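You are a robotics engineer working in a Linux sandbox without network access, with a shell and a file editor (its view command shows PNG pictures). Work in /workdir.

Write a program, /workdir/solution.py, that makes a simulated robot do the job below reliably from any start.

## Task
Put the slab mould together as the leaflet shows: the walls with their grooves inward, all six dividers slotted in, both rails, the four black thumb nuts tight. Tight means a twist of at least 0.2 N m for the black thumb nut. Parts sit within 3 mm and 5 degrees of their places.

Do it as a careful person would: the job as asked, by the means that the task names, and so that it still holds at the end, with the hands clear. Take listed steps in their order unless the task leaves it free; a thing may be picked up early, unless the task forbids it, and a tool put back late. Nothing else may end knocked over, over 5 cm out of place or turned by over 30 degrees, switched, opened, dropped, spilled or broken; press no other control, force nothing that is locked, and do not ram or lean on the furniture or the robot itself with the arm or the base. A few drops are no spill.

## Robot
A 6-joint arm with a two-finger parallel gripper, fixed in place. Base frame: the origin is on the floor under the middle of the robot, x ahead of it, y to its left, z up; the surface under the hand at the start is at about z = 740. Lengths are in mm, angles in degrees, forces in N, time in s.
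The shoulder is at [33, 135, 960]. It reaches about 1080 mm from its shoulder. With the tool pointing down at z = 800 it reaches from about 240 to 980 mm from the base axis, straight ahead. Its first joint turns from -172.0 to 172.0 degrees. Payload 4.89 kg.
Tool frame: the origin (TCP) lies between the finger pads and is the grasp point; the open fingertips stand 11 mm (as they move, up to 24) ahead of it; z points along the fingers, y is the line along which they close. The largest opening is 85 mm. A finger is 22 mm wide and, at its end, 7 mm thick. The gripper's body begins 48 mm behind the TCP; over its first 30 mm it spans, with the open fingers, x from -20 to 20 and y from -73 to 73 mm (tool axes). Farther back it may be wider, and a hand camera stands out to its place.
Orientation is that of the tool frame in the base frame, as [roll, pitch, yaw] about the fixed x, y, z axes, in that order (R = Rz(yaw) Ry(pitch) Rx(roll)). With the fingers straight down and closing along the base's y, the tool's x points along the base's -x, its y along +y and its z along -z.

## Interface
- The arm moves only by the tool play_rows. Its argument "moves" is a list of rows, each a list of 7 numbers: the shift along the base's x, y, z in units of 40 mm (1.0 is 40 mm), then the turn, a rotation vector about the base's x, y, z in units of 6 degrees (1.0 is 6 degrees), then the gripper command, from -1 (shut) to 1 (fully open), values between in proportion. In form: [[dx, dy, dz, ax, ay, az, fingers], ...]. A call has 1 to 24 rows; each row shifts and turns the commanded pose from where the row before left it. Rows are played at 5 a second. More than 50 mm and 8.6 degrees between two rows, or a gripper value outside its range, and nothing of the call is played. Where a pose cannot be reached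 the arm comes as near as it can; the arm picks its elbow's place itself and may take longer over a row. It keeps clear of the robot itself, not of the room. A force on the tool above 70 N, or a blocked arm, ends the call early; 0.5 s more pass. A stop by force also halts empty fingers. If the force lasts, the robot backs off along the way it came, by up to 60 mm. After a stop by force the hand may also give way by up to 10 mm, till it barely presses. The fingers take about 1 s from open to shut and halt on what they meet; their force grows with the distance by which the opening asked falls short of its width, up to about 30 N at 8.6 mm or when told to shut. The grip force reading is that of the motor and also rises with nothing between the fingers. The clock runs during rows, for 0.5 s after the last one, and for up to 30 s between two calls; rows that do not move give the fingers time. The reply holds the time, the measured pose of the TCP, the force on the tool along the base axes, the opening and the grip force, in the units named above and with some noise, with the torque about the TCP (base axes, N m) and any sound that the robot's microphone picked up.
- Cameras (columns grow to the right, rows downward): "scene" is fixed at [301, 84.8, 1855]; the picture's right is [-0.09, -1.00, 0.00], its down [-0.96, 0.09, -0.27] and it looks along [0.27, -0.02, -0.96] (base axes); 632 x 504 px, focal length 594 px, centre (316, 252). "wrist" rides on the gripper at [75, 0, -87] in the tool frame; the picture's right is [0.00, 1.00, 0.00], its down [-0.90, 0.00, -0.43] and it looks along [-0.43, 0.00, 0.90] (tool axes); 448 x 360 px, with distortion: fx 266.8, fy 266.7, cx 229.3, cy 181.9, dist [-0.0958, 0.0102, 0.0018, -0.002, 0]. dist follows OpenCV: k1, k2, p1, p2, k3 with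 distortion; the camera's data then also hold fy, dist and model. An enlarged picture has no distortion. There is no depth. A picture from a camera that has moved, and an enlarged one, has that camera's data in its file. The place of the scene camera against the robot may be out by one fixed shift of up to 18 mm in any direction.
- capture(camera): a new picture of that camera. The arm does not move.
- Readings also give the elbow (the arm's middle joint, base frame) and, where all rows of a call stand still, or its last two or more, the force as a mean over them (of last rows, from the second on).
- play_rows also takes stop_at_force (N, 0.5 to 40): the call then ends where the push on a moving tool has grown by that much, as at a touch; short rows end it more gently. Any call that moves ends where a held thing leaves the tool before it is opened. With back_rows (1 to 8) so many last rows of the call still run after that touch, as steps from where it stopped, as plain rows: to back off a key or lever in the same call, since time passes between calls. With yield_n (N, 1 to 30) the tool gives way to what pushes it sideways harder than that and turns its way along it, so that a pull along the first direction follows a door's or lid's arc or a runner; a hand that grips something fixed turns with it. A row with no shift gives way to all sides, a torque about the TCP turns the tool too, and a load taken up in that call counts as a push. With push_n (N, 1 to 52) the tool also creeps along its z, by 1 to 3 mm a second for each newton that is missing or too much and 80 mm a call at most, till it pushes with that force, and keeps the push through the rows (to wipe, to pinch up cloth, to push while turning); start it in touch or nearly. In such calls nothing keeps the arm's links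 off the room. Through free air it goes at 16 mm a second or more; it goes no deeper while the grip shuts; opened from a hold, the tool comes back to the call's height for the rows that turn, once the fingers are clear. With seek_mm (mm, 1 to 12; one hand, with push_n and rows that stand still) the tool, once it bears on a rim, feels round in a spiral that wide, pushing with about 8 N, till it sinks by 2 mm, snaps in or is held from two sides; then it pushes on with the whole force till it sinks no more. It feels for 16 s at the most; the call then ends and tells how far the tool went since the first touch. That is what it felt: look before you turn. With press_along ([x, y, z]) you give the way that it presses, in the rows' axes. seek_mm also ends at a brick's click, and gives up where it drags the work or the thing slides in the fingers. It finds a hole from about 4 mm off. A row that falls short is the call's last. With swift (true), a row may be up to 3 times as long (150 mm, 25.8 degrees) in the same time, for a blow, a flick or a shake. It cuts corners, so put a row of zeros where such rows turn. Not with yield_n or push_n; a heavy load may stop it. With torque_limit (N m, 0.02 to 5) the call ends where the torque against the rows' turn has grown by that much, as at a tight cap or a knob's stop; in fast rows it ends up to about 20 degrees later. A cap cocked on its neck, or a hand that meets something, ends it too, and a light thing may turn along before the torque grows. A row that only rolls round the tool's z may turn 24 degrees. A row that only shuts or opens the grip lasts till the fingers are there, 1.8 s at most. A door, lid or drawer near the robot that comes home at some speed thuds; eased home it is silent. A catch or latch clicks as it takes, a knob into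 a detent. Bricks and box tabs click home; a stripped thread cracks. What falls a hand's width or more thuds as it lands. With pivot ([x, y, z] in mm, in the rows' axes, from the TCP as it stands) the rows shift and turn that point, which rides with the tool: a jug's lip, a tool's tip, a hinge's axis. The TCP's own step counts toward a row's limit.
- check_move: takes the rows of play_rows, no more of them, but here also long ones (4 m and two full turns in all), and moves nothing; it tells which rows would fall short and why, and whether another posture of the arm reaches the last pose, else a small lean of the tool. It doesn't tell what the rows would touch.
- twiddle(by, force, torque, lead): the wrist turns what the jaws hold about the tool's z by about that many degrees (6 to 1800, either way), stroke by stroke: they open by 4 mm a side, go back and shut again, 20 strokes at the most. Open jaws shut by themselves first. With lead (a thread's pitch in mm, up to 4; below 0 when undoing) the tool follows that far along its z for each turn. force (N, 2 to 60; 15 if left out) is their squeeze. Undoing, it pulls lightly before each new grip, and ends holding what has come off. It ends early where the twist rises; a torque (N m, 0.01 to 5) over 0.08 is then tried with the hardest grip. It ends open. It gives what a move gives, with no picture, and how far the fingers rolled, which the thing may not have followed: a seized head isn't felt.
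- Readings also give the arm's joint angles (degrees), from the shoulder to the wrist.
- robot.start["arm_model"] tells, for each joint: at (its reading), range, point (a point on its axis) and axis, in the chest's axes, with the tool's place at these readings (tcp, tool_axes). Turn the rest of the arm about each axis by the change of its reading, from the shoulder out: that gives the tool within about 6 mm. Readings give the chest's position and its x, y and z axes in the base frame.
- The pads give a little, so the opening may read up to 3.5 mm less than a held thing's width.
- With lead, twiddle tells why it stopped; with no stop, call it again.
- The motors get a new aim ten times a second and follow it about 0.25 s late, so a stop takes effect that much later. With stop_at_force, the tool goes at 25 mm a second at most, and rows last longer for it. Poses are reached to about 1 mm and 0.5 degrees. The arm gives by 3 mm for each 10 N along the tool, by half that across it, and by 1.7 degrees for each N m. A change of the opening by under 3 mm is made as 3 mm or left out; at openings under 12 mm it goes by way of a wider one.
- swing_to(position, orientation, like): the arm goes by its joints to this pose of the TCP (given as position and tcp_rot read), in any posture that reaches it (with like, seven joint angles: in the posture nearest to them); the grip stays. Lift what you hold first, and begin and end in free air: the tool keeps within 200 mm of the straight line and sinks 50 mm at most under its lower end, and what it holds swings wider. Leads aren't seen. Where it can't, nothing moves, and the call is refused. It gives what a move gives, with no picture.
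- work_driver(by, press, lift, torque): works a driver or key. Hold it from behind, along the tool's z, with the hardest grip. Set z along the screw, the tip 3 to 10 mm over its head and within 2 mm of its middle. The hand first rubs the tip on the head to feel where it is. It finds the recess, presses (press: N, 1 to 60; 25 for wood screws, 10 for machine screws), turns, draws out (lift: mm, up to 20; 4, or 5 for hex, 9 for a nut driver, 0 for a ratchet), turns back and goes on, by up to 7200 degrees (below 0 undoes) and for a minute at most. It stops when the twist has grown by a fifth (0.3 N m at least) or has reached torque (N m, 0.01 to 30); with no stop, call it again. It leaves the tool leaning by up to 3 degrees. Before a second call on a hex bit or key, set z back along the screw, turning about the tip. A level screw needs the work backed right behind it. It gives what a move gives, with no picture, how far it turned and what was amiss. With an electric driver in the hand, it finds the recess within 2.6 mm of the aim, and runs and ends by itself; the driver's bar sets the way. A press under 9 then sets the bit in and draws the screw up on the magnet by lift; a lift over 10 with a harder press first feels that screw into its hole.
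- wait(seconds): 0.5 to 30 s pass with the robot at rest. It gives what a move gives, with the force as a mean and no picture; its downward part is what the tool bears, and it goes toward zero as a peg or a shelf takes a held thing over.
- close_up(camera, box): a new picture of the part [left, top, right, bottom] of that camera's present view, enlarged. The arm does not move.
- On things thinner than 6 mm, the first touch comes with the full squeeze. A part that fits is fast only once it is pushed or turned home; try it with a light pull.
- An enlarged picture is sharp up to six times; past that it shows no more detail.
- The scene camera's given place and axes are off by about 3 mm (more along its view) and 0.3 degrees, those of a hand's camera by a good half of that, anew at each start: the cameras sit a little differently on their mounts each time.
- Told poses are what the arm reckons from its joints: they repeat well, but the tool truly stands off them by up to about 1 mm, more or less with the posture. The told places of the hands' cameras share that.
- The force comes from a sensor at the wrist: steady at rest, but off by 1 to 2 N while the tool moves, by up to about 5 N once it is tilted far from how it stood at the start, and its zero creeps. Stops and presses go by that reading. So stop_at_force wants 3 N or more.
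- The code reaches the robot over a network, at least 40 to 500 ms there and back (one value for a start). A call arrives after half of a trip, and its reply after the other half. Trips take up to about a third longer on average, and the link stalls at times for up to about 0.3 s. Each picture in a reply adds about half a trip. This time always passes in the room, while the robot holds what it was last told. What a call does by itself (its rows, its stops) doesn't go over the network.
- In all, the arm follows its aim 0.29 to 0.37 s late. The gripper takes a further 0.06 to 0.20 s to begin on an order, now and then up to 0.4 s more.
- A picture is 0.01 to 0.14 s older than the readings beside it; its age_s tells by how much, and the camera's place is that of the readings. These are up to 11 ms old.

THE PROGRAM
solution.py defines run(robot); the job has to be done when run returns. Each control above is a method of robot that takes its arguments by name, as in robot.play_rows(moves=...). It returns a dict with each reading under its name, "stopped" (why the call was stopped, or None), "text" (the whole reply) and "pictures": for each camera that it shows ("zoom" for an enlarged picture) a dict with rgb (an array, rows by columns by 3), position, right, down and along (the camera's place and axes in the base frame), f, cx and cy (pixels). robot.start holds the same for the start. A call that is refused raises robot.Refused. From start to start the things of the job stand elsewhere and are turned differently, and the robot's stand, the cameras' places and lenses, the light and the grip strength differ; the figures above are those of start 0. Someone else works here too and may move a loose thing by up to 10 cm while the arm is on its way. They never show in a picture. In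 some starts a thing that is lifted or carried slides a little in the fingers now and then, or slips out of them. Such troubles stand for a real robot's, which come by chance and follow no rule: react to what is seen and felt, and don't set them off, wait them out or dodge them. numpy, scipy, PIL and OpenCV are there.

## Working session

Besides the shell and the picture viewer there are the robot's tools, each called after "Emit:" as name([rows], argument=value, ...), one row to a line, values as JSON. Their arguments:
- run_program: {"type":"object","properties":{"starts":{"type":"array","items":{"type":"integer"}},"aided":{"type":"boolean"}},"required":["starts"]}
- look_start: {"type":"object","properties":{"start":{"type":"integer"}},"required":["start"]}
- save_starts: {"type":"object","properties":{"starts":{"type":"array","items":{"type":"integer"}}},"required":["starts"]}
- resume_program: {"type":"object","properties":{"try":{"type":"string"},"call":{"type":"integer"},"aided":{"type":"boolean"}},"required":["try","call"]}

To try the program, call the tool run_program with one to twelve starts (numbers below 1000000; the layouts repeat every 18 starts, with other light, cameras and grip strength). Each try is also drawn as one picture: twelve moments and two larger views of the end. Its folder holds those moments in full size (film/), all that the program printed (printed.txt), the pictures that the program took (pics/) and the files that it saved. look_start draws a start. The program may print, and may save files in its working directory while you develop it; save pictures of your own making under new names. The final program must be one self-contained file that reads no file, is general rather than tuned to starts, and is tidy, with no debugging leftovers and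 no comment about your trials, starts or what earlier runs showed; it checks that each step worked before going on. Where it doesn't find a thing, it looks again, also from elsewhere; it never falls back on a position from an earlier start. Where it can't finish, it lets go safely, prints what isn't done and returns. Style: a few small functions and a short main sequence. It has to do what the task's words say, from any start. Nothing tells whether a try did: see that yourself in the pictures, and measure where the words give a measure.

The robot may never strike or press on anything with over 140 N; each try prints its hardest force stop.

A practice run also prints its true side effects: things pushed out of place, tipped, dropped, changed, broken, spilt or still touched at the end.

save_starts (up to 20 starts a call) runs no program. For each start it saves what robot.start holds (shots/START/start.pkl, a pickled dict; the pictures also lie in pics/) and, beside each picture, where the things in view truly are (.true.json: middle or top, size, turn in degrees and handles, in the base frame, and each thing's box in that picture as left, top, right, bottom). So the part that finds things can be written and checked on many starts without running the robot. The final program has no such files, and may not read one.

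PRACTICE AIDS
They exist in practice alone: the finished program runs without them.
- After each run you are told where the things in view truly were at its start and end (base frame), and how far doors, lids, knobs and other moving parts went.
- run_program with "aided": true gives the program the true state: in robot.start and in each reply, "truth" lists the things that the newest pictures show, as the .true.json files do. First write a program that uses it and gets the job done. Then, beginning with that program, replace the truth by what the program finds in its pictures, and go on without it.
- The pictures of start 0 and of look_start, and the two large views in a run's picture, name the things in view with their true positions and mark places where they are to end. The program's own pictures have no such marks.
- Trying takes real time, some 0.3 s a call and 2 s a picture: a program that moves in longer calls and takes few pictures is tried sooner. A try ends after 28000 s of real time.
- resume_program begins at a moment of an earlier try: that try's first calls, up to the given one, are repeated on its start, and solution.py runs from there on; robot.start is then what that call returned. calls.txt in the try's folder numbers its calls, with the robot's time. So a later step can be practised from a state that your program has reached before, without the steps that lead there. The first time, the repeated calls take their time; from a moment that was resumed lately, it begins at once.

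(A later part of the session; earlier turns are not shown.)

```bash
cd /workdir && cat src/f_bench.py && cat tmp/f1.py
```

```text
# ---------------------------------------------------------------- what is where

class Bench:
    """Keeps track of the things on the bench, and takes the hand among them."""

    def __init__(self, robot):
        self.arm = Arm(robot)
        self.room = self.board = self.base = self.plane = None
        self.loose, self.placed, self.lost, self.stands, self.snags = [], [], [], [], []
        self.held, self.astray, self.sweeps = None, False, 0

    def parts(self):
        return self.loose + [(shape, self.base @ place) for shape, place in self.placed]

    def obstacles(self, flat=False):
        """All that is in the way, as (boxes, pose). For what lies flat, the bench's edge replaces its top."""
        fixed = [(FRONT_BOXES, self.board) if flat else BENCH, (BOARD_BOXES, self.board), (ROOM_BOXES, self.room)]
        return fixed + self.stands + [(BASE_BOXES, self.base)] + [(shape.hull, T) for shape, T in self.parts()]

    def lane(self, T):
        """T, moved until what the hand holds can turn there clear of the robot, the leaflet and the side wall."""
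        body, leaflet = (330.0, 30.0) if self.held is NUT else (385.0, 135.0)
        T = pose(*unit(T[:2, 3]) * max(0.0, body - norm(T[:2, 3]))) @ T
        forward = max(0.0, leaflet + apply(inv(self.board), T[:3, 3])[1])
        inward = max(0.0, 175.0 - apply(inv(self.room), T[:3, 3])[0])
        return pose(*(inward * self.room[:3, 0] - forward * self.board[:3, 1])) @ T

    def route(self, goal):
        start = self.lane(above(self.arm.pose))
        return [above(self.arm.pose), start, *map(self.lane, self.arm.between(start, self.lane(goal))), goal]

    def travel(self, goal):
        self.arm.move(*self.route(goal), rest=3)

    def gets_to(self, tool):
        """Whether the arm can come down to that pose."""
        arm, overs = self.arm, (above(tool), above(tool @ pose(z=-APPROACH)))
        if not all(map(arm.reaches, (tool, *overs))):
            return False
        far = min(norm(tool[:2, 3]), norm(arm.joints(overs[1])[2][:2])) > 480
        return far or all(arm.clears(self.route(overs[1]) + on) for on in ([], [tool]))

    def admits(self, tool):
        """Whether it can do so with its wrist clear of everything."""
        wrist = np.vstack([self.arm.wrist(T) for T in (above(tool), tool)])
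        return clearance(wrist, self.obstacles()) > 48 and self.gets_to(tool)

    def room_for(self, tool, opening):
        """How much room there is round the hand just short of that pose."""
        return clearance(apply(tool @ pose(z=-2.5), hand_points(opening)), self.obstacles())

    def bears(self, shape, T):
        """Whether there is something for both ends of a part at T to rest on."""
        half = grid_over(shape.hull[0] * [(0, 1, 1), (1, 1, 1)], 5)
        return all(clearance(apply(T @ pose(yaw=turn), half), self.obstacles()) < 10 for turn in (0, 180))

    def spots(self, shape):
        """Poses on the bench where a part could stand by itself, the roomiest and nearest first."""
        half, taken, found = shape.size[0] / 2, self.obstacles(flat=True), []
        footprint = grid_over([(-half, -20, 5), (half, 20, 5)], 25)
        for x, y, turn in itertools.product(range(-400, 401, 50), range(-480, -150, 40), (90, 0)):
            spot = apply(self.board, (x, y, 0))
            T = pose(*spot, bearing_of(spot - self.arm.foot) + turn)
            room = min(clearance(apply(T, footprint), taken), 70)
            cost = norm(spot - self.arm.pose[:3, 3]) / 20 + abs(norm(spot[:2]) - 600) / 10 - room - turn / 10
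            found += [(cost, T), (cost, T @ pose(yaw=180))] if room > 15 else []
        return [T for _, T in sorted(found, key=lambda one: one[0])]

    def find_leaflet(self):
        """Looks out over the bench for the leaflet, which tells how the bench runs and where its back is."""
        arm, views = self.arm, []
        arm.move(raised(arm.pose, 1080 - arm.pose[2, 3]), rest=0)
        for bearings in ((-45, -15, 15), (0, -30, -60)):
            for bearing in bearings:
                goal = pose(*arm.foot[:2], 0, bearing) @ pose(430, 0, 1080, 0, -28) @ downward(0, 0, 0, 180)
                arm.move(*arm.between(arm.pose, goal), rest=3)
                views.append(arm.glance())
            arm.grey[:] = grey_of(views)
            for merit, T in candidates(LEAFLET, views, pose(*(arm.foot + (700, -200, 0)), -100), 500, 70):
                if merit > 0.6 and apply(inv(T), arm.foot)[1] < -450:
                    self.board = T @ pose(0, -LEAFLET.size[1] / 2)
                    self.room = self.board @ pose(-490, 190)
                    return
        raise Stuck('the leaflet does not show')

    def hover(self, spot):
        """Takes the hand as nearly above that pose as its reach and the room allow; says whether it could."""
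        back = bearing_of(apply(self.board, (50, -470, 0)) - spot[:3, 3] if norm(spot[:2, 3]) > 400 else spot[:3, 3])
        for lean, turn in itertools.product(range(0, 51, 5), (0, 25, -25)):
            T = pose(*spot[:2, 3], TABLE, back, lean) @ downward(0, 0, 280, yaw_of(spot) + turn - back)
            hand = T @ pose(z=-120 * (lean > 25))
            if self.arm.reaches(T) and norm(T[:2, 3]) > 385 and np.allclose(self.lane(hand), hand):
                self.travel(T)
                return True
        return False

    def circle(self, T, radius):
        """Takes the hand to four places round T, looking inward; yields at each."""
        places = [level(T, TABLE) @ pose(yaw=turn) @ pose(radius) for turn in (0, 90, 180, 270)]
        places.sort(key=lambda place: wrap(yaw_of(place) - bearing_of(self.arm.foot - T[:3, 3])))
        return filter(self.hover, places)

    def sweep(self):
        """Wide pictures of the workplace, out along its back and home along its front; each time from new places."""
        shift, self.sweeps = (0, 40, -30)[self.sweeps % 3], self.sweeps + 1
        xs = np.arange(-460, 500, 135) + shift
        stops = [pose(x, -80 + shift) for x in xs] + [pose(x, -370 - shift, 0, 180) for x in xs[::-1]]
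        return [self.arm.glance() for stop in stops if self.hover(self.board @ stop)]

    def find_side_wall(self, views):
        for merit, T in candidates(SEAM, views, self.board @ pose(-580, -200, 0, -90), 120, 8):
            if merit > 1.5:
                seam = T @ pose(0, -2, 0, 90)
                self.room = seam @ pose(0, apply(inv(seam), self.board[:3, 3])[1] + 190)
                return

    def find_base(self, views):
        """Finds the base by its floor, or by a long wall once that is covered."""
        near = self.board @ pose(0, -280) if self.base is None else self.base
        guesses = [T for _, T in candidates(BASE, views, near, 400)[:4]]
        if len(self.placed) > 1:
            guesses += [T @ pose(0, y, -45) for _, T in candidates(RIM, views, near, 300)[:3] for y in (-91, 91)]
        for T in guesses:
            T = min((T, T @ pose(yaw=180)), key=lambda way: abs(wrap(yaw_of(way) - yaw_of(near))))
            T, share = confirm(alone(BASE) + self.placed, T, views, [])
            if share > 0.55:
                self.base = level(T, FLOOR)
                return True
        return False

    def find_parts(self, views):
        """Lists the parts as they are laid out, and the stands that they lie on; says whether that is all of them."""
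        for shape, seats, *_ in STEPS:
            for _, T in candidates(shape, views, self.board @ pose(0, -200), 660):
                wanted = len(seats) > sum(kind is shape for kind, _ in self.loose)
                on_bench = apply(inv(self.board), T[:3, 3])[1] > -590
                if wanted and on_bench and not any(covers(kind, K, T) for kind, K in self.loose + [(BASE, self.base)]):
                    T, share = confirm(alone(shape), T, views, [(BOARD_BOXES, self.board)])
                    if share > (0.6 if shape is NUT else 0.52):
                        self.loose.append((shape, T))
        self.stands = [(STAND_BOXES[shape], level(T, TABLE)) for shape, T in self.loose if shape in STAND_BOXES]
        if len(self.loose) < 16: print('  MISSING', 16 - len(self.loose))  # dbg
        return len(self.loose) == len(SEATS)

    def calibrate(self):
        """Finds how the hand camera truly sits, from views of the base that have to agree."""
        arm, corners, shots, pairs = self.arm, grid_over(BASE.hull[0])[1::2], [], []
        for turn, aside in ((-130, 0), (-70, -60), (0, 60), (0, -60), (70, 60), (130, 0)):
            yaw = bearing_of(arm.foot - self.base[:3, 3]) + turn
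            self.travel(downward(*self.base[:2, 3], 985, yaw) @ pose(65, aside))
            read = arm.pose
            views = arm.look(alone(BASE), self.base, arm.fingers(), margin=20)
            pairs.append((read, views[0].told))
            T, share = find(alone(BASE), self.base, views, arm.fingers(), 8.0, (9, 9, 9, 1, 1, 3))
            if share > 0.6:
                shots.append((views[0].told, apply(inv(views[0].pose) @ T, corners)))

        def misses(v):
            rows = [v[:6] / [3, 3, 3, 0.3, 0.3, 0.3] * 0.1, v[8:9] * 10]
            for told, seen in shots:
                p = apply(inv(told @ twist(v[:6])) @ self.base @ twist(v[6:]), corners)
                rows.append(((p[:, :2] / p[:, 2:] - seen[:, :2] / seen[:, 2:]) * seen[:, 2:]).ravel())
            return np.concatenate(rows)

        while len(shots) >= 4:
            v = least_squares(misses, np.zeros(12), loss='soft_l1', f_scale=0.3).x
            worst = abs(misses(v)[7:]).reshape(len(shots), -1).max(1)
            print('fix', v.round(2), worst.round(2))  # dbg
            if worst.max() < 0.8:
                arm.fix[:] = twist(v[:6])
                self.base = self.plane = self.base @ twist(v[6:])
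                arm.agree(pairs)
                return True
            del shots[worst.argmax()]
        return False

    def survey(self):
        self.find_leaflet()
        for _ in range(3):
            views = self.sweep()
            self.find_side_wall(views)
            if (self.plane is not None or self.find_base(views) and self.calibrate()) and self.find_parts(views):
                return
        if self.plane is None:
            raise Stuck('the base does not show')

    def hunt(self, shape, near):
        """Finds a lost part, however it lies: first round about where it was last, then all over the bench."""
        arm, turn = self.arm, pose(yaw=yaw_of(self.board) - yaw_of(near))
        others = [(kind.hull, T) for kind, T in self.parts() if kind.colour != shape.colour]
        for attempt in range(4):
            alike = [(kind.hull, T) for kind, T in self.parts() if kind.colour == shape.colour]
            alike += [(BOARD_BOXES, self.board), (ROOM_BOXES[3:], self.room)]
            alike += [stand for stand in self.stands if shape is RAIL and stand[0] is not STAND_BOXES[RAIL]]
            if attempt < 2:  # shade in the cells is as black as a nut, and what the fingers keep missing isn't there
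                alike += [(CELL_BOXES, self.base)] * (shape is NUT) + [(shape.hull, near)] * (len(self.snags) % 5 == 4)

            def shots(views):
                return [(view, evidence(shape, view, self.room, alike, others)) for view in views]

            if attempt % 2:
                wide, middle, radius = self.sweep(), self.board @ pose(0, -200), 600
            else:
                wide, middle, radius = [arm.glance() for _ in self.circle(level(near, TABLE) @ turn, 30)], near, 180
            for _ in range(2 if wide else 0):
                T = guess(shape, shots(wide), middle[:3, 3], radius)
                aside = 100 - max(apply(T, shape.hull[0])[:, 2].mean() - TABLE - 20, 0) / 1.6
                looks = [arm.look(alone(shape), T, arm.fingers(), margin=25) for _ in self.circle(T, aside)]
                close = shots(sum(looks, []))
                T = guess(shape, close, T[:3, 3], 20) if shape is NUT and close else T
                T, merit = anneal(shape, T[None], close, 6)
                print('  hunt', attempt, apply(T, (0, 0, -shape.size[2] / 2)).round(1), round(tilt_of(T)), round(merit / max(len(looks), 1) / shape.size[:2].prod(), 2), [len(k) for k in looks], self.bears(shape, T))  # dbg
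                if merit > (0.6, 0.6, 0.4, 0.3)[attempt] * len(looks) * shape.size[:2].prod() and self.bears(shape, T):
                    return squared(shape, right_way_up(shape, T, sum(looks, [])))
                alike.append((shape.hull, T))
        raise Stuck('a %s is nowhere to be seen' % shape.name)

    def sight_mould(self, blockers, kinds=(), everything=False):
        """Finds the base from where the hand stands, by its own edges and those of the given kinds of parts."""
        pieces = alone(BASE) + [part for part in self.placed if part[0] in kinds]
        views = self.arm.look(alone(BASE) + self.placed if everything else pieces, self.base, blockers)
        blockers = blockers + [(s.boxes, self.base @ place) for s, place in self.placed if s not in kinds]
        T = self.plane @ level(inv(self.plane) @ self.base, 0)
        T, share = find(pieces, T, views, blockers, 4.0, (2, 2, 0.3 if everything else 0.04, 0.01, 0.01, 1))
        print('  mould', untwist(inv(self.base) @ T).round(2), round(share, 2), len(views))  # dbg
        self.astray = share < (0.55 if everything else 0.4)
        if self.astray:
            raise Trouble('the mould is not where it was')
        self.base = T
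        return views

    def inspect(self):
        """Measures just where the parts sit that others are slotted into."""
        arm, home = self.arm, bearing_of(self.arm.foot - self.base[:3, 3])
        yaw = min((yaw_of(self.base) + k for k in (-90, 90)), key=lambda a: abs(wrap(a - home)))
        self.travel(downward(*self.base[:2, 3], 995, yaw) @ pose(25))
        views = self.sight_mould(arm.fingers(), everything=True)
        for k, (shape, place) in enumerate(self.placed):
            blockers = arm.fingers() + [(s.boxes, self.base @ p) for s, p in self.placed if p is not place]
            T, share = find(alone(shape), self.base @ place, views, blockers, 1.5, (0.5, 0.5, 0.02, 0.02, 0.01, 0.3))
            print('  seen', shape.name, (inv(self.base) @ T)[:3, 3].round(2), yaw_of(inv(self.base) @ T).round(2), round(share, 2))  # dbg
            if share > 0.55:
                self.placed[k] = shape, inv(self.base) @ T
exec(open('/workdir/tmp/ex.py').read())
import pickle
class R: start=pickle.load(open(sorted(glob.glob('shots/*/start.pkl'))[0],'rb'))
a=Arm(R); a.foot[:]=a.foot
T=pose(909.6,-158.1,781.4,169.9,42.5,179.8); print(a.foot,a.joints(T)); print(R.start['arm_model']['point'], R.start['arm_model']['axis'])
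```

```bash
cd /workdir && cat src/g_hand.py src/h_job.py
```

```text
# ---------------------------------------------------------------- taking parts up and putting them down

class Handler(Bench):
    """held is the kind of part in the fingers. gripped is its pose in the tool's frame as taken, grip as last seen."""

    grip, gripped, unsure = None, None, False

    def holding(self):
        return self.held is not None and self.arm.state['grip_width'] > 2.0

    def choose(self, shape, T, grips, goals=()):
        """The handiest of those grips on the part at T, away from earlier snags. A handy one has to reach a goal."""
        arm, best = self.arm, Grip(np.inf, None, None, 0)
        for grip in sorted(grips, key=lambda one: one.cost):
            if grip.cost >= best.cost:
                break
            tool = T @ grip.before
            if arm.reaches(tool):
                room = self.room_for(tool, grip.opening)
                handy = grip.handy and any(arm.reaches(goal @ grip.after) for goal in goals)
                cost = grip.cost + 5 * bool(goals and not handy) + abs(arm.joints(tool)[1]) / 1000
                cost += max(0, 6 - room) + 20 * (room < 1.5)
                cost += sum(max(0, 8 - norm(grip.tips(T)[:, None] - tips, axis=2).min() / 5) for tips in self.snags)
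                if cost < best.cost and self.admits(tool):
                    best = grip._replace(cost=cost, handy=handy)
                    note = round(room, 1), round(cost, 1), grip.width, handy, round(180 - tilt_of(tool)), grip.before[:3, 3].round()  # dbg
        if best.before is None:
            raise Trouble('there is no way to grip the %s' % shape.name)
        print('  grip', *note)  # dbg
        return best

    def sight_loose(self, shape, T):
        """Finds an upright part closely from where the hand stands, and for a wall which side its grooves are on."""
        arm, sigma = self.arm, (5, 5, 0.05, 0.1, 0.1, 0.01) if shape is NUT else (5, 5, 0.4, 0.1, 0.1, 3)
        blockers, middle = arm.fingers() + [(kind.boxes, K) for kind, K in self.parts()], pose(z=-shape.size[2] / 2)
        views = arm.look(alone(shape), T, blockers, margin=20)
        found, share = find(alone(shape), T, views, blockers, 8.0, sigma)
        if shape in DIVIDERS and share < 0.9:  # it may lean, and its rack may have shifted
            print('  lean', untwist(inv(T) @ found).round(1), round(share, 2))  # dbg
            leans = [T @ middle @ pose(roll=roll) @ inv(middle) for roll in (0, -6, 6)]
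            fits = [find(alone(shape), lean, views, blockers, 15.0, (5, 5, 0.4, 2, 0.1, 3)) for lean in leans]
            found, share = max(fits, key=lambda one: one[1])
            print('  lean', untwist(inv(T) @ found).round(1), round(share, 2))  # dbg
            found = level(found @ middle, found[2, 3])
        if shape in WALLS and share > 0.5:
            print('  sides', [round(float(filled(shape, found @ pose(yaw=turn), views)), 2) for turn in (0, 180)])  # dbg
            found = min((found, found @ pose(yaw=180)), key=lambda way: filled(shape, way, views))
            found, share = find(alone(shape), found, views, blockers, 2.0, sigma)
        print('  loose', untwist(inv(T) @ found).round(2), [round(float(share), 2)], len(views))  # dbg
        if share < (0.55 if shape is NUT else 0.7) or shape is NUT and collar_shows(found, views):
            raise Trouble('the %s is not as it was' % shape.name)
        return found

    def sight_held(self):
        """Finds how the part sits in the fingers; says whether it has slid since the last look."""
        arm, shape, blockers = self.arm, self.held, self.arm.fingers()
        views = arm.look(alone(shape), arm.pose @ self.gripped, blockers, margin=25)
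        T, share = find_slid(shape, arm.pose @ self.gripped, arm.pose[:3, 3], views, blockers)
        print('  held', untwist(inv(arm.pose @ self.gripped) @ T).round(2), round(share, 2), arm.state['grip_width'], arm.state['clock'])  # dbg
        self.unsure = share < 0.72 or collar_shows(T, views) if shape is NUT else share < 0.4
        if self.unsure or not self.holding():
            arm.grip(0.0)
            raise Trouble('the %s does not show in the fingers' % shape.name)
        change, self.grip = untwist(inv(arm.pose @ self.grip) @ T), inv(arm.pose) @ T
        return (abs(change[::2]) > (0.6, 3.5, 0.8)).any()

    def take(self, shape, T, grip, beyond=0.0):
        """Closes the fingers on the lost part at T. They go that far beyond the grip, or down to what it lies on."""
        arm, tool = self.arm, T @ grip.before
        arm.opening, start = grip.opening, tool @ pose(z=-APPROACH)
        if norm(untwist(inv(arm.pose) @ above(start)) / (100, 100, 100, 15, 15, 15)) > 1:
            self.travel(above(start))
        arm.move(above(start))
        self.snags.append(grip.tips(T))
        if not (arm.feel(start, step=5.0) and arm.feel(tool @ pose(z=-4), step=4.0)):
            raise Trouble('the fingers met something')
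        if not arm.move(tool @ pose(z=beyond), step=1.0, stop_at_force=4):
            arm.move(arm.pose @ pose(z=-2.2))
        arm.locate()
        off = untwist(inv(tool) @ arm.pose)
        self.grip = self.gripped = inv(grip.after @ twist(off * [1, 0, 1, 0, 1, 0]))
        width = arm.grip(grip.width - 10 if grip.width > 40 else 0.0)
        print('  closed', arm.state['grip_width'], arm.state['force'], arm.state['grasp_force'], off.round(2))  # dbg
        if abs(width - grip.width) > 2.5:
            arm.grip(grip.opening)
            raise Trouble('the fingers missed the %s' % shape.name)
        self.held, self.unsure, self.snags, arm.opening = self.lost.pop()[0], False, [], 0.0

    def pick(self, shape, seat):
        """Lifts the nearest loose part of that kind; says whether it can be seated as it is held."""
        arm, goals, grips = self.arm, ways_round(shape, self.base @ seat), list(grips_of(shape))
        found = sorted((norm((T - self.base)[:2, 3]), k) for k, (kind, T) in enumerate(self.loose) if kind is shape)
        self.lost.append(self.loose.pop(found[0][1]) if found else (shape, self.base))
        if not found:
            raise Trouble('a %s is missing' % shape.name)
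        T = self.lost[-1][1]
        grip = self.choose(shape, T, grips, goals)
        arm.opening = grip.opening
        self.travel(above(T @ grip.before))
        T = self.sight_loose(shape, T)
        grip = self.choose(shape, T, grips, goals)
        self.take(shape, T, grip)
        self.lift()
        return grip.handy

    def lift(self):
        """Raises the part just taken. A long wall that then hangs askew would sweep the bench, so it goes back."""
        arm, start = self.arm, self.arm.pose
        arm.move(raised(start, 30), step=10.0, rest=0)
        if self.held is LONG_WALL:
            arm.move(above(start))
            with suppress(Trouble):
                self.sight_held()
        if self.unsure:
            arm.feel(start, step=5.0)
            self.lost.append((self.held, start))
            self.release()
            raise Trouble('it has slipped in the fingers')

    def release(self):
        arm, self.held = self.arm, None
        arm.grip(arm.state['grip_width'] + 12)
        arm.move(arm.pose @ pose(z=-38), step=12.0, rest=0)

    def set_down(self):
        """Puts the held part on a clear spot of the bench, as nearly upright as the hand can."""
        arm, shape, height = self.arm, self.held, self.held.size[2]
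        lie = lie_for(shape, self.grip) @ pose(z=height / 2)
        lie, upright = raised(lie, -apply(lie, grid_over(shape.hull[0]))[:, 2].min()), tilt_of(lie) < 1
        for tool in (spot @ lie @ inv(self.grip) for spot in self.spots(shape)):
            if self.room_for(raised(tool, 20), 60) > 8 and self.admits(tool):
                break
        else:
            raise Stuck('there is no room to put the %s down' % shape.name)
        self.travel(above(tool))
        arm.move(raised(tool, 35))
        if not self.holding():
            raise Trouble('the %s has left the fingers' % shape.name)
        arm.feel(raised(tool, -15), step=2.0, force=4)
        sunk = TABLE + height - shape.hold[1] - arm.lowest
        print('  down', round(tilt_of(lie)), round(sunk, 1), (arm.pose - tool)[:3, 3].round(1), tool[:3, 3].round())  # dbg
        loosen = upright and (sunk > 8 or shape in DIVIDERS)
        if loosen or not upright:
            arm.move(raised(arm.pose, 1.5))
        if loosen:  # it finds its feet between the fingers, which then steady it by its top
            arm.grip(max(13.0, shape.size[1] + 5))
            arm.feel(raised(arm.pose, sunk - 1.5), step=5.0)
            arm.grip(0.0)
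        where = level(arm.pose @ self.grip, TABLE + height)
        (self.loose if upright and not self.unsure else self.lost).append((shape, where))
        self.release()

    def topple(self):
        """A part held by its top and bottom falls over between the fingers as they open, pointing a little upward."""
        arm, shape, height = self.arm, self.held, self.held.size[2]
        swing, gap = {LONG_WALL: (120, 22), END_WALL: (115, 22)}.get(shape, (103, 12))
        x, y, _ = apply(inv(self.board), arm.foot)
        spot = apply(self.board, (x, y + 400, 180 - 242 * np.cos(np.radians(swing))))
        place = pose(*spot, arm.joints(downward(*spot, 0))[0])
        ways = [[place @ pose(pitch=pitch) @ downward(0, 0, 0, side) for pitch in (0, swing)] for side in (90, -90)]
        down, up = max(ways, key=lambda way: (way[1] @ self.grip)[2, 2])
        self.travel(down)
        arm.move(*arm.between(arm.pose, up))
        arm.grip(height + gap)
        width = arm.grip(0.0)
        print('  toppled', width)  # dbg
        if width < height - 5:
            falls = [self.grip @ pose(z=-height, roll=roll) @ pose(z=height) for roll in (90, -90)]
            self.grip = min(falls, key=lambda T: T[2, 2])
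            self.grip[1, 3] = 0
        arm.move(*arm.between(arm.pose, down))

    def drag(self, shape, T):
        """Presses the shut fingers on a part that they have no room to grip, and draws it into the open."""
        arm, points = self.arm, apply(T, grid_over(shape.hull[0], 12))
        shift, middle = way_out(points, yaw_of(T), self.obstacles(flat=True)), points.mean(0)
        self.snags.append(middle[None])
        tools = [downward(*middle[:2], points[:, 2].max() + tip_of(0) + 10, yaw) for yaw in range(0, 360, 15)]
        tools.sort(key=lambda tool: -min(self.room_for(pose(*k * shift) @ tool, 0.0) for k in (0, 0.5, 1)))
        for tool in filter(self.admits, tools):
            arm.opening = 0.0
            self.travel(above(tool))
            arm.move(raised(tool, 15))
            if not arm.feel(raised(arm.pose, TABLE + 1 - arm.lowest)) and arm.pose[2, 3] < tool[2, 3]:
                arm.move(pose(*shift) @ arm.pose, step=5.0, rest=0, push_n=7)
            print('  drag', middle.round(), shift.round(), (arm.pose - tool)[:3, 3].round(1), arm.state['force'], arm.state['stopped'])  # dbg
            return

    def retrieve(self, wary):
        """Finds the part lost last. Unless it stands upright, or if wary, puts it where it is easier to take."""
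        arm, (shape, near) = self.arm, self.lost[-1]
        T = self.hunt(shape, near)
        self.lost[-1] = shape, T
        if len(self.snags) % 5 == 2 and apply(T, shape.hull[0])[:, 2].mean() < TABLE + 25:
            return self.drag(shape, T)
        rest = min((TABLE + shape.size[2], shape.rest, FLOOR + shape.size[2]), key=lambda z: abs(z - T[2, 3]))
        if not wary and tilt_of(T) < (15 if shape is NUT else 10) and abs(rest - T[2, 3]) < 4:
            self.loose.append((self.lost.pop()[0], level(T, rest)))
            return
        self.take(shape, T, self.choose(shape, T, pinches_of(T) if shape is NUT else grabs_of(shape, T)), beyond=4.0)
        if not arm.feel(raised(arm.pose, 50), step=5.0, force=18):
            self.lost.append((shape, T))
            self.release()
            raise Trouble('the %s is caught' % shape.name)
        arm.move(raised(above(arm.pose), 45), rest=0)
        if shape in WALLS + DIVIDERS and abs(self.grip[1, 2]) > 0.7 and abs(inv(self.grip)[0, 3]) < 6:
            self.topple()
        self.set_down()

    def free_hand(self):
        """After a trouble: puts down what the hand still holds, or notes where it lost it, and draws the hand back."""
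        arm = self.arm
        if self.holding():
            self.set_down()
        elif self.held:
            self.lost.append((self.held, arm.pose))
            self.held = None
        if arm.pose[2, 3] < CARRY - 30:
            arm.move(arm.pose @ pose(z=-30), step=12.0, rest=0)
        arm.move(above(arm.pose), rest=0)


# ---------------------------------------------------------------- putting the mould together

class Job(Handler):
    def turn_for(self, seat):
        """The way round in which the held part is easiest to bring into the seat."""
        ways = [(way, self.base @ way @ inv(self.grip)) for way in ways_round(self.held, seat)]
        ways.sort(key=lambda way: abs(self.arm.joints(way[1])[1]))
        return next((way for way, tool in ways if self.gets_to(tool)), ways[0][0])

    def aim(self, seat, slide):
        """Holds the part just over its seat. Gives the tool's pose for the seated part."""
        arm, tool = self.arm, self.base @ seat @ inv(self.grip)
        if self.held is NUT:
            for corner in way_round(apply(inv(self.base), arm.pose[:3, 3])[:2], seat[:2, 3]):
                self.travel(above(pose(*self.base[:3, :2] @ (corner - seat[:2, 3])) @ tool))
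            self.travel(above(tool))
            self.sight_held()
        else:
            inward = -unit(self.base[:3, :2] @ seat[:2, 3])
            self.travel(above(pose(*(35 * inward - 30 * tool[:3, 0])) @ tool))
            self.sight_held()
            arm.move(above(pose(*(25 * inward + 25 * tool[:3, 0])) @ tool), rest=3)
        self.sight_mould(arm.fingers() + [(self.held.boxes, arm.pose @ self.grip)], WALLS + (LONG_DIVIDER, RAIL))
        for _ in range(3):
            tool = self.base @ seat @ inv(self.grip)
            arm.move(raised(tool, max(slide + 25, arm.pose[2, 3] - tool[2, 3])), rest=0)
            arm.feel(raised(tool, slide + 7), step=5.0)
            arm.settle(raised(tool, slide + 7))
            if not self.sight_held():
                break
        return tool

    def lower(self, tool, slide):
        """Slides the held part down to that tool pose, feeling round where it catches; says whether it went in."""
        arm = self.arm

        def height():
            return arm.pose[2, 3] - tool[2, 3]

        for goal, step, force in ((slide - 7, 1.0, 6), (-1, 3.0, 7), (-1, 3.0, 9)):
            if height() > 6 and not arm.feel(raised(arm.pose, goal - height()), step, force) and height() > 8:
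                print('  rim', (arm.pose - tool)[:3, 3].round(1), arm.state['force'])  # dbg
                arm.play(arm.still(5), push_n=8, seek_mm=2)
                print('  seek', (arm.pose - tool)[:3, 3].round(1), arm.state['force'], (arm.state['stopped'] or '')[17:50])  # dbg
            if height() > slide - 3:
                return False
        if height() > 8 and self.held in (*DIVIDERS, NUT):
            raise Trouble('the %s jams' % self.held.name)
        print('  lower', not arm.state['stopped'], untwist(arm.pose @ inv(tool))[3:].round(2), (arm.pose - tool)[:3, 3].round(2), arm.state['force'], arm.state['torque'])  # dbg
        return True

    def screw(self, seat):
        """Turns the nut under the hand down until it is tight; says whether it is."""
        arm, self.held = self.arm, None
        start = self.base @ seat @ pose(z=5.5) @ inv(self.gripped)
        for _ in range(8):
            arm.read(arm.ask('twiddle', by=1800, lead=1.0, torque=0.35))
            print('  twiddle', untwist(inv(start) @ arm.pose).round(1), arm.state['stopped'], arm.state['fingers rolled'], arm.state['strokes'])  # dbg
            arm.opening, tight = NUT.size[1] + 12, 'torque asked for' in (arm.state['stopped'] or '')
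            if tight:
                break
            arm.move(*arm.between(arm.pose, start))
        arm.move(raised(arm.pose, 30), step=12.0, rest=0)
        return tight

    def press_home(self, seat):
        """Presses on the middle of a part with shut fingers; says whether its top is as low as the seat's."""
        arm, top = self.arm, (self.base @ seat)[:3, 3]
        arm.opening = 0.0
        over = downward(*top + (0, 0, tip_of(0)), yaw_of(arm.pose))
        arm.move(raised(over, max(arm.lowest - top[2], 12)), rest=4)
        for force in (6, 15):
            touched = not arm.feel(raised(arm.pose, top[2] - 9 - arm.lowest), step=2.5, force=force)
            down = touched and abs(arm.lowest - top[2]) < 2.5
            print('  press', touched, round(arm.lowest - top[2], 1))  # dbg
            arm.move(raised(arm.pose, 15), rest=0)
            if down:
                return True
        return False

    def fit_part(self, shape, seat, mate, slide):
        """Takes a part of that kind and puts it into the seat."""
        if not self.pick(shape, seat):
            raise Trouble('the %s needs a better grip' % shape.name)
        seat = self.turn_for(seat_between(seat, [part for part in self.placed if part[0] is mate]))
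        if not any(self.lower(self.aim(seat, slide), slide) for _ in range(2)):
            raise Trouble('the %s does not go in' % shape.name)
        self.lost.append((shape, self.base @ seat))
        if shape is not NUT:
            self.release()
        elif not self.screw(seat):
            raise Trouble('the nut does not get tight')
        if not self.press_home(seat):
            raise Trouble('the %s is not down in its seat' % shape.name)
        self.placed.append((self.lost.pop()[0], seat))

    def complete(self, shape, seat, mate, slide):
        """Fills one seat, and sets right whatever goes wrong on the way."""
        for attempt in range(30):
            try:
                self.free_hand()
                if self.astray and not self.find_base(self.sweep()):
                    raise Trouble('the mould does not show')
                if self.lost:
                    self.retrieve(wary=attempt % 6 > 2)
                    continue
                if attempt or mate and self.placed[-1][0] is mate:
                    self.inspect()
                return self.fit_part(shape, seat, mate, slide)
            except Trouble as trouble:
                print('%s: %s' % (shape.name, trouble))
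        raise Stuck('the %s will not go into its place' % shape.name)

    def let_go(self):
        """Ends with nothing in the hand, and the hand well clear."""
        for action in (self.free_hand, self.free_hand, lambda: self.arm.move(raised(above(self.arm.pose), 80))):
            with suppress(Trouble, Stuck):
                action()


def run(robot):
    job = Job(robot)
    try:
        job.survey()
        for step in SEATS:
            print('step', step[0].name, job.arm.state['clock'])  # dbg
            job.complete(*step)
        print('The mould is together and its nuts are tight.')
    except Exception as reason:
        print('Stopped: %s. Not in place: %s.' % (reason, ', '.join(step[0].name for step in SEATS[len(job.placed):])))
    job.let_go()
```

```bash
cd /workdir && cat src/a_geom.py src/e_plan.py; python3 tmp/f1.py; cat tmp/ex.py
```

```text
"""Puts the slab mould together: long walls, end walls, long dividers, cross dividers, rails, thumb nuts.

The hand camera finds the parts by their colour and fits their outlines. Each part is measured again in the fingers,
lowered into its seat by feel and checked with a touch on its top. One that slips or is moved is looked for and
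stood up again. Lengths are in mm, angles in degrees, and poses are 4 x 4 matrices in the robot's base frame.
"""
import itertools
from contextlib import suppress
from functools import cache
from typing import NamedTuple

import cv2
import numpy as np
from scipy.optimize import least_squares
from scipy.spatial.transform import Rotation

TABLE = 740.0           # height of the bench
FLOOR = TABLE + 19.5    # height of the mould's floor
STUD_X, STUD_Y, STUD_TOP = 116.0, 93.5, 68.5


class Trouble(Exception):
    """A step went wrong in a way that calls for another look."""


class Stuck(Exception):
    """The job can't go on."""


# ---------------------------------------------------------------- poses

def pose(x=0.0, y=0.0, z=0.0, yaw=0.0, pitch=0.0, roll=0.0):
    T = np.eye(4)
    T[:3, :3] = Rotation.from_euler('xyz', [roll, pitch, yaw], degrees=True).as_matrix()
    T[:3, 3] = x, y, z
    return T


def twist(d):
    """The pose for a shift (mm) and a rotation vector (degrees), or a pose for each row of them."""
    T = np.tile(np.eye(4), d.shape[:-1] + (1, 1))
    T[..., :3, :3], T[..., :3, 3] = Rotation.from_rotvec(d[..., 3:], degrees=True).as_matrix(), d[..., :3]
    return T


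def untwist(T):
    return np.r_[T[:3, 3], Rotation.from_matrix(T[:3, :3]).as_rotvec(degrees=True)]


def apply(T, points):
    return np.asarray(points, float) @ T[:3, :3].T + T[:3, 3]


def bearing_of(v):
    return np.degrees(np.arctan2(v[1], v[0]))


def yaw_of(T):
    return bearing_of(T[:2, 0])


def level(T, z):
    return pose(*T[:2, 3], z, yaw_of(T))


def unit(v):
    return v / np.maximum(np.linalg.norm(v, axis=-1, keepdims=True), 1e-9)


def wrap(angle):
    return (angle + 180.0) % 360.0 - 180.0


def tilt_of(T):
    return np.degrees(np.arccos(np.clip(T[2, 2], -1, 1)))


def grid_over(box, step=np.inf):
    axes = [np.linspace(a, b, int((b - a) / step) + 2) for a, b in zip(*box)]
    return np.array(list(itertools.product(*axes)))


inv, norm = np.linalg.inv, np.linalg.norm


# ---------------------------------------------------------------- the parts

class Shape:
    """A kind of part. Its origin is the middle of its top, x its length, +y its grooved side.

    cuts are (x, width) of grooves `deep` into the +y side, or of slots from height slot[0] to slot[1].
    colour is (warmth, greenness, weight of brightness); rest is the height of its top as laid out.
    hold is where it is best gripped: how far off its middle, and how far down the fingertips reach.
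    """

    def __init__(self, name, size, colour, rest, hold=None, cuts=(), deep=0.0, slot=None, holes=(), bevel=0.0):
        self.name, self.size, self.colour, self.rest = name, np.array(size, float), colour, rest
        self.hold, self.cuts, self.deep, self.bevel = hold, cuts, deep, bevel
        a, b, h = size[0] / 2, size[1] / 2, size[2]
        ends = [-a] + [x + s * w / 2 for x, w in cuts for s in (-1, 1)] + [a]
        boxes = [[(x0, -b, -h), (x1, b, 0)] for x0, x1 in zip(ends[::2], ends[1::2])]
        if cuts:
            low, high = slot or (-h, 0)
            boxes.append([(-a, -b, low), (a, b - deep, high)])
        self.boxes, self.hull = np.array(boxes, float), np.array([[(-a, -b, -h), (a, b, 0)]])
        self.cores = self.boxes + np.array([[bevel] * 3, [-bevel] * 3])
        self.edges = np.vstack([box_edges(*core) for core in self.cores])
        marks = [ring(x, y, r, -1) for x, y, r in holes]
        if deep or (slot and slot[1] < 0):
            for x, w in cuts:
                for s in (-1, 1):
                    marks.append(line((x + s * w / 2, b - (deep or 2 * b) + 1, 0), (x + s * w / 2, b - 1, 0),
                                      (-s, 0, 0), 0.5))
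        self.marks = np.vstack(marks) if marks else np.zeros((0, 9))
        spots = ([(b - k, 0) for k in (1.5, 2.5, 3.5)] if deep or not slot else
                 [(0, z) for z in np.linspace(2, 18, 5) * (1 if slot[1] == 0 else -1) - h * (slot[1] == 0)])
        self.hollows = np.array([(x + dx, y, z) for x, _ in cuts for dx in (-1, 0, 1) for y, z in spots])


def line(p, q, outward=(0, 0, 0), step=2.0):
    """Rows of (point, tangent, outward direction) along a line."""
    p, q = np.array(p, float), np.array(q, float)
    n = int(np.clip(norm(q - p) / step, 5, 70))
    points = p + (np.arange(n)[:, None] + 1) / (n + 1) * (q - p)
    return np.hstack([points, np.tile(np.r_[unit(q - p), outward], (n, 1))])


def ring(x, y, r, sign):
    a = np.radians(np.arange(0, 360, 15 if sign < 0 else 5))
    c, s, o = np.cos(a), np.sin(a), np.zeros(len(a))
    return np.stack([x + r * c, y + r * s, o, -s, c, o, sign * c, sign * s, o], 1)


def box_edges(low, high):
    corners = list(itertools.product(*zip(low, high)))
    return np.vstack([line(p, q, step=2.0 if p[0] != q[0] or p[2] != q[2] else 0.7)
                      for p, q in itertools.combinations(corners, 2) if np.sum(np.not_equal(p, q)) == 1])


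WOOD = (0.48, 0.08, 1.0)
BASE = Shape('base', (290, 230, 0.6), (-0.025, 0.045, 3.0), FLOOR)
LONG_WALL = Shape('long wall', (264, 24, 45), WOOD, TABLE + 45, (34, 29), [(-STUD_X, 17.2), (STUD_X, 17.2)],
                  deep=5, holes=[(-STUD_X, -2.5, 3.65), (STUD_X, -2.5, 3.65)])
END_WALL = Shape('end wall', (166, 16, 45), WOOD, TABLE + 45, (0, 29), [(-27, 5.2), (27, 5.2)], deep=5, bevel=1.0)
LONG_DIVIDER = Shape('long divider', (223.4, 4, 44), (-0.55, 0.035, 1.0), TABLE + 51, (0, 21),
                     [(x, 6.5) for x in (-66, -22, 22, 66)], slot=(-44, -23), bevel=0.5)
CROSS_DIVIDER = Shape('cross divider', (155.6, 4, 44), (-0.01, -0.01, 3.0), TABLE + 51, (0, 21),
                      [(-27, 5), (27, 5)], slot=(-21, 0), bevel=0.5)
RAIL = Shape('rail', (212, 20, 9), (0.68, 0.01, 0.0), TABLE + 21, (10, 7.5),
             holes=[(-STUD_Y, 0, 3.85), (STUD_Y, 0, 3.85)], bevel=0.4)
NUT = Shape('thumb nut', (25, 25, 16), (-0.02, -0.01, -2.0), TABLE + 16, (0, 14))
LEAFLET = Shape('leaflet', (420, 20, 0.6), (0.0, 0.0, 3.0), TABLE)
SEAM = Shape('foot of the side wall', (640, 14, 0.6), (0.0, 0.0, -10.0), TABLE)
RIM = Shape('long wall in its place', LONG_WALL.size, WOOD, FLOOR + 45)
WALLS, DIVIDERS = (LONG_WALL, END_WALL), (LONG_DIVIDER, CROSS_DIVIDER)
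CORNERS = [(sx * STUD_X, sy * STUD_Y) for sx, sy in ((1, 1), (-1, -1), (1, -1), (-1, 1))]
BASE_BOXES = np.array([[(-145, -115, -20), (145, 115, 0)]] +
                      [[(x - 3, y - 3, 0), (x + 3, y + 3, STUD_TOP)] for x, y in CORNERS])
CELL_BOXES = np.array([[(-103, -76, 44), (103, 76, 45)]])  # the mould's open top

# A leaflet's frame: the middle of its foot, with y to the back. It leans back, here as a flight of steps.
BOARD_BOXES = np.array([[(-213, 10 * k - 3, 0), (213, 150, 19 * (k + 1))] for k in range(14)])
FRONT_BOXES = np.array([[(-2000, -2000, 0), (2000, -560, 50)]])  # where the bench ends
BENCH = np.array([[(-2000, -2000, -50), (2000, 2000, 0)]]), pose(z=TABLE)

# The stretch of rack or rest under each part that is laid out on one.
STAND_BOXES = {shape: np.array([[(-x, -y, 0), (x, y, z)]]) for shape, x, y, z in
               ((LONG_DIVIDER, 55, 20, 20), (CROSS_DIVIDER, 55, 20, 20), (RAIL, 65, 30, 12))}

# The room's frame: the bench's far left corner. The walls, room for switches on them, and the next workplace's leaflet.
ROOM_BOXES = np.array([[(0, 0, 0), (2000, 500, 900)], [(-500, -2000, 0), (0, 500, 900)],
                       [(0, -2000, 290), (16, 0, 900)], *(BOARD_BOXES + (1228, -190, 0))])
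WORK_BOXES = np.array([[(x, y - 95, 0), (x + 100, y, 0)] for x in range(10, 1100, 100) for y in range(-30, -700, -95)])

# The leaflet's steps: the part, its seats on the base, what it slots into, and how far down it slides.
STEPS = [(LONG_WALL, [pose(0, -91, 45), pose(0, 91, 45, 180)], None, STUD_TOP),
         (END_WALL, [pose(s * STUD_X, 0, 45, s * 90) for s in (-1, 1)], LONG_WALL, 45.0),
         (LONG_DIVIDER, [pose(0, y, 44) for y in (-27, 27)], END_WALL, 45.0),
         (CROSS_DIVIDER, [pose(x, 0, 44, 90) for x in (-22, 22, -66, 66)], LONG_DIVIDER, 45.0),
         (RAIL, [pose(s * STUD_X, 0, 54, 90) for s in (-1, 1)], None, STUD_TOP - 45),
         (NUT, [pose(x, y, 70) for x, y in CORNERS], None, STUD_TOP - 54)]
SEATS = [(shape, seat, mate, slide) for shape, seats, mate, slide in STEPS for seat in seats]


# ---------------------------------------------------------------- grips and room for the hand

CARRY = 905.0    # height of the TCP on its way: what it holds then clears the studs
APPROACH = 50.0  # the last stretch to a grip, which the hand goes along its fingers
LEAN = 42        # how far the hand can lean with its fingertips on the bench


def above(T):
    return raised(T, max(CARRY - T[2, 3], 0.0))


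@cache
def hand_points(opening):
    return np.vstack([grid_over(box, 4 if box[1, 2] > 0 else 12) for box in hand_boxes(opening)])


def gaps(points, obstacles):
    """The distance from each point to the nearest of the obstacles, which are (boxes, pose)."""
    least = np.inf
    for boxes, T in obstacles:
        p = apply(inv(T), points)
        outside = np.maximum(np.maximum(boxes[:, None, 0] - p, p - boxes[:, None, 1]), 0)
        least = np.minimum(least, norm(outside, axis=-1).min(0))
    return least


def clearance(points, obstacles):
    return gaps(points, obstacles).min()


def way_out(points, yaw, obstacles):
    """The shift along the bench that best takes these points into the open."""
    def crowding(shift):
        along = np.array([gaps(points + k * shift, obstacles) for k in (0.2, 0.4, 0.6, 0.8, 1)])
        return 50 * (along == 0).sum() + np.maximum(25 - along[-1], 0).sum() + abs(norm(shift) - 40) / 5

    shifts = [apply(pose(yaw=yaw + turn), (far, 0, 0)) for turn in range(0, 360, 15) for far in (15, 40, 100)]
    return min(shifts, key=crowding)


class Grip(NamedTuple):
    """A way to take a part: the tool's pose in the part's frame before the jaws close and after, and the width held."""
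    cost: float
    before: np.ndarray
    after: np.ndarray
    width: float
    handy: bool = False

    @property
    def opening(self):
        return self.width + (10.0 if self.width > 40 else 16.0)

    def tips(self, T):
        """Where the open fingertips come to stand on a part at T."""
        return apply(T @ self.before, [(0, side * self.opening / 2, tip_of(self.opening)) for side in (-1, 1)])


def tool_on(width, depth, side, along, pitch, roll):
    """The tool's pose over the middle of a face of that width, with the fingertips reaching that deep."""
    deep = depth - 11 * abs(np.sin(np.radians(pitch))) - width / 2 * abs(np.sin(np.radians(roll)))
    return pose(yaw=side) @ pose(along, 0, -deep / 2, 0, pitch, roll) @ downward(0, 0, tip_of(width) - deep / 2, 0)


def grips_of(shape):
    """The ways to grip an upright part. With a handy one it can be seated without a new grip."""
    (best, depth), width = shape.hold, shape.size[1]
    if shape is NUT:
        ways = itertools.product(range(0, 360, 15), [0], range(-36, 37, 6), [0])
    elif shape in WALLS:
        alongs = [along for along in range(best - 100, best + 101, 20) if abs(along) < 0.3 * shape.size[0]]
        ways = itertools.product((0, 180), alongs, range(-36, 37, 6), range(-12, 13, 4))
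    else:
        ways = itertools.product((0, 180), [best], range(-24, 25, 4), (-3, 0, 3))
    for side, along, pitch, roll in ways:
        handy = abs(pitch) <= (0 if shape is NUT else 12 if shape in WALLS else 24) and abs(along - best) <= 20
        before, after = (tool_on(width, depth, side, along, pitch, turn) for turn in (roll, 0))
        yield Grip(abs(along - best) / 15 + abs(pitch) / 5 + abs(roll) / 3, before, after, width, handy)


def grabs_of(shape, T):
    """The ways to get hold of a box at T by any pair of its long faces."""
    alongs = np.arange(-4, 5) * shape.size[0] / 10
    for quarter in range(4):
        width, height = np.roll(shape.size[1:], quarter)
        face = pose(z=-shape.size[2] / 2, roll=90 * quarter) @ pose(z=height / 2)
        upward = (T @ face)[2, 2]
        depths = [min(height, 5)] if quarter % 2 else {shape.hold[1], min(shape.hold[1], 11)}
        rolls = [0] if quarter % 2 or upward > 0.96 else range(-24, 25, 12)  # a twist would wedge it in a rack
        ways = itertools.product(depths, (0, 180), alongs, range(-24, 25, 12), rolls) if upward > 0.2 else ()
        for depth, side, along, pitch, roll in ways:
            before, after = (face @ tool_on(width, depth, side, along, pitch, turn) for turn in (roll, 0))
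            cost = (180 - tilt_of(T @ before)) / 10 + abs(along) / 20 + (abs(pitch) + abs(roll) - depth) / 6
            yield Grip(cost + 4 * (quarter > 0 and along != 0) + 5 * (quarter == 2), before, after, width)


def pinches_of(T):
    """The ways to get hold of a nut at T by its rim; it is best if the hand leans toward the nut's top."""
    head, reaches = apply(T, (0, 0, -5.5)), ((0, 7), (0, 4), (4, 4), (8, 3))
    for yaw, lean, (aside, deep) in itertools.product(range(0, 360, 10), range(-LEAN, LEAN + 1, 14), reaches):
        tool = pose(*head, yaw, lean) @ downward(-aside * np.sign(lean), 0, tip_of(NUT.size[1]) - deep, 0)
        grip = inv(T) @ tool
        if abs(grip[2, 1]) < 0.15:
            yield Grip((180 - tilt_of(grip)) / 3 + (aside - deep) / 4 + 10 * abs(grip[2, 1]), grip, grip, NUT.size[1])


def lie_for(shape, grip):
    """How nearly upright the hand can put down a part that it holds so: the part's turn against the level."""
    axis = grip[1, :3] if shape is NUT else np.array([1, 0, 0])
    angles = [90] if shape in WALLS + DIVIDERS and abs(grip[1, 2]) > 0.7 else range(0, 181, 2)
    lies = [twist(np.r_[0, 0, 0, sign * angle * axis]) for angle in angles for sign in (1, -1)]
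    return max(lies, key=lambda lie: min(tilt_of(lie @ inv(grip)), 179 - LEAN))


def ways_round(shape, seat):
    """The poses in which a part is right in that seat."""
    turns = [0] if shape in WALLS else range(0, 360, 30 if shape is NUT else 180)
    return [seat @ pose(yaw=turn) for turn in turns]


def seat_between(seat, mates):
    """The seat, moved into line with the cuts of two parts that are in place, less what their play can take up."""
    ends = []
    for shape, place in mates:
        y = shape.size[1] / 2 - shape.deep if shape.deep else 0
        cuts = apply(inv(seat) @ place, [(x, y, 0) for x, _ in shape.cuts])
        ends.append(cuts[abs(cuts[:, 1]).argmin(), :2])
    if len(ends) < 2:
        return seat
    a, b = sorted(ends, key=lambda end: end[0])
    off = np.r_[(a + b) / 2, 0, bearing_of(b - a)]
    play = np.array((0.3, 0.5, 0, 1.4) if mates[0][0] is LONG_DIVIDER else (0.5, 0.2, 0, 0))
    return seat @ pose(*off - np.clip(off * (1, 1, 1, 0.5), -play, play))


def way_round(start, end):
    """The corners to go by from start to end, in the mould's frame, so as not to pass over its cells."""
    corners = np.array([(150, 125), (-150, 125), (-150, -125), (150, -125)])

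    def length(vias):
        path = np.vstack([np.linspace(a, b, 30) for a, b in zip([start, *vias], [*vias, end])])
        return norm(np.diff(path, axis=0), axis=1).sum() + 100 * (abs(path) < (114, 90)).all(1).sum()

    return min((vias for count in range(3) for vias in itertools.permutations(corners, count)), key=length)
[ 60.1   0.  959.8] (np.float64(-21.741495417844067), np.float64(-8.641268515921446), array([ 748.49, -130.26,  959.82]), array([ 629.7 , -227.15,  893.07]))
[[60.0, 0.0, 0.0], [33.3, 135.4, 0.0], [33.3, 135.4, 0.0], [-13.2, -7.3, 418.6], [367.3, 67.7, 361.2], [342.7, 192.3, 361.2], [440.9, 211.6, 261.3]] [[0.0, 0.0, 1.0], [-0.1935, 0.9811, 0.0], [0.0, 0.0, 0.0], [-0.1935, 0.9811, 0.0], [0.1935, -0.9811, 0.0], [-0.9811, -0.1935, -0.0008], [0.0009, -0.0003, -1.0]]
import json,sys,re,cv2,glob,numpy as np
src=''.join(open(f).read() for f in sorted(glob.glob('/workdir/src/[a-z]_*.py')))+open('/workdir/src/dbg_draw.py').read()
exec(src); np.set_printoptions(suppress=True,precision=2,linewidth=200)
def getfix(run):
    l=[l for l in open(run+'/log.txt') if l.startswith('fix')][-1]
    return twist(np.array([float(x) for x in re.findall(r'-?\d+\.?\d*',l)][:6]))
def view(run,k,grey=np.zeros(3)):
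    f='%s/pics/%03d_zoom'%(run,k); d=json.load(open(f+'.json')); d['rgb']=cv2.imread(f+'.png')[...,::-1]
    return View(d,grey,getfix(run))
def getgrey(run):
    fs=sorted(int(f.split('/')[-1].split('_')[0]) for f in glob.glob(run+'/pics/*_zoom.png'))[:3]
    vs=[view(run,k) for k in fs]
    for v in vs: v.rgb=v.rgb[:v.horizon]
    return grey_of(vs)
```

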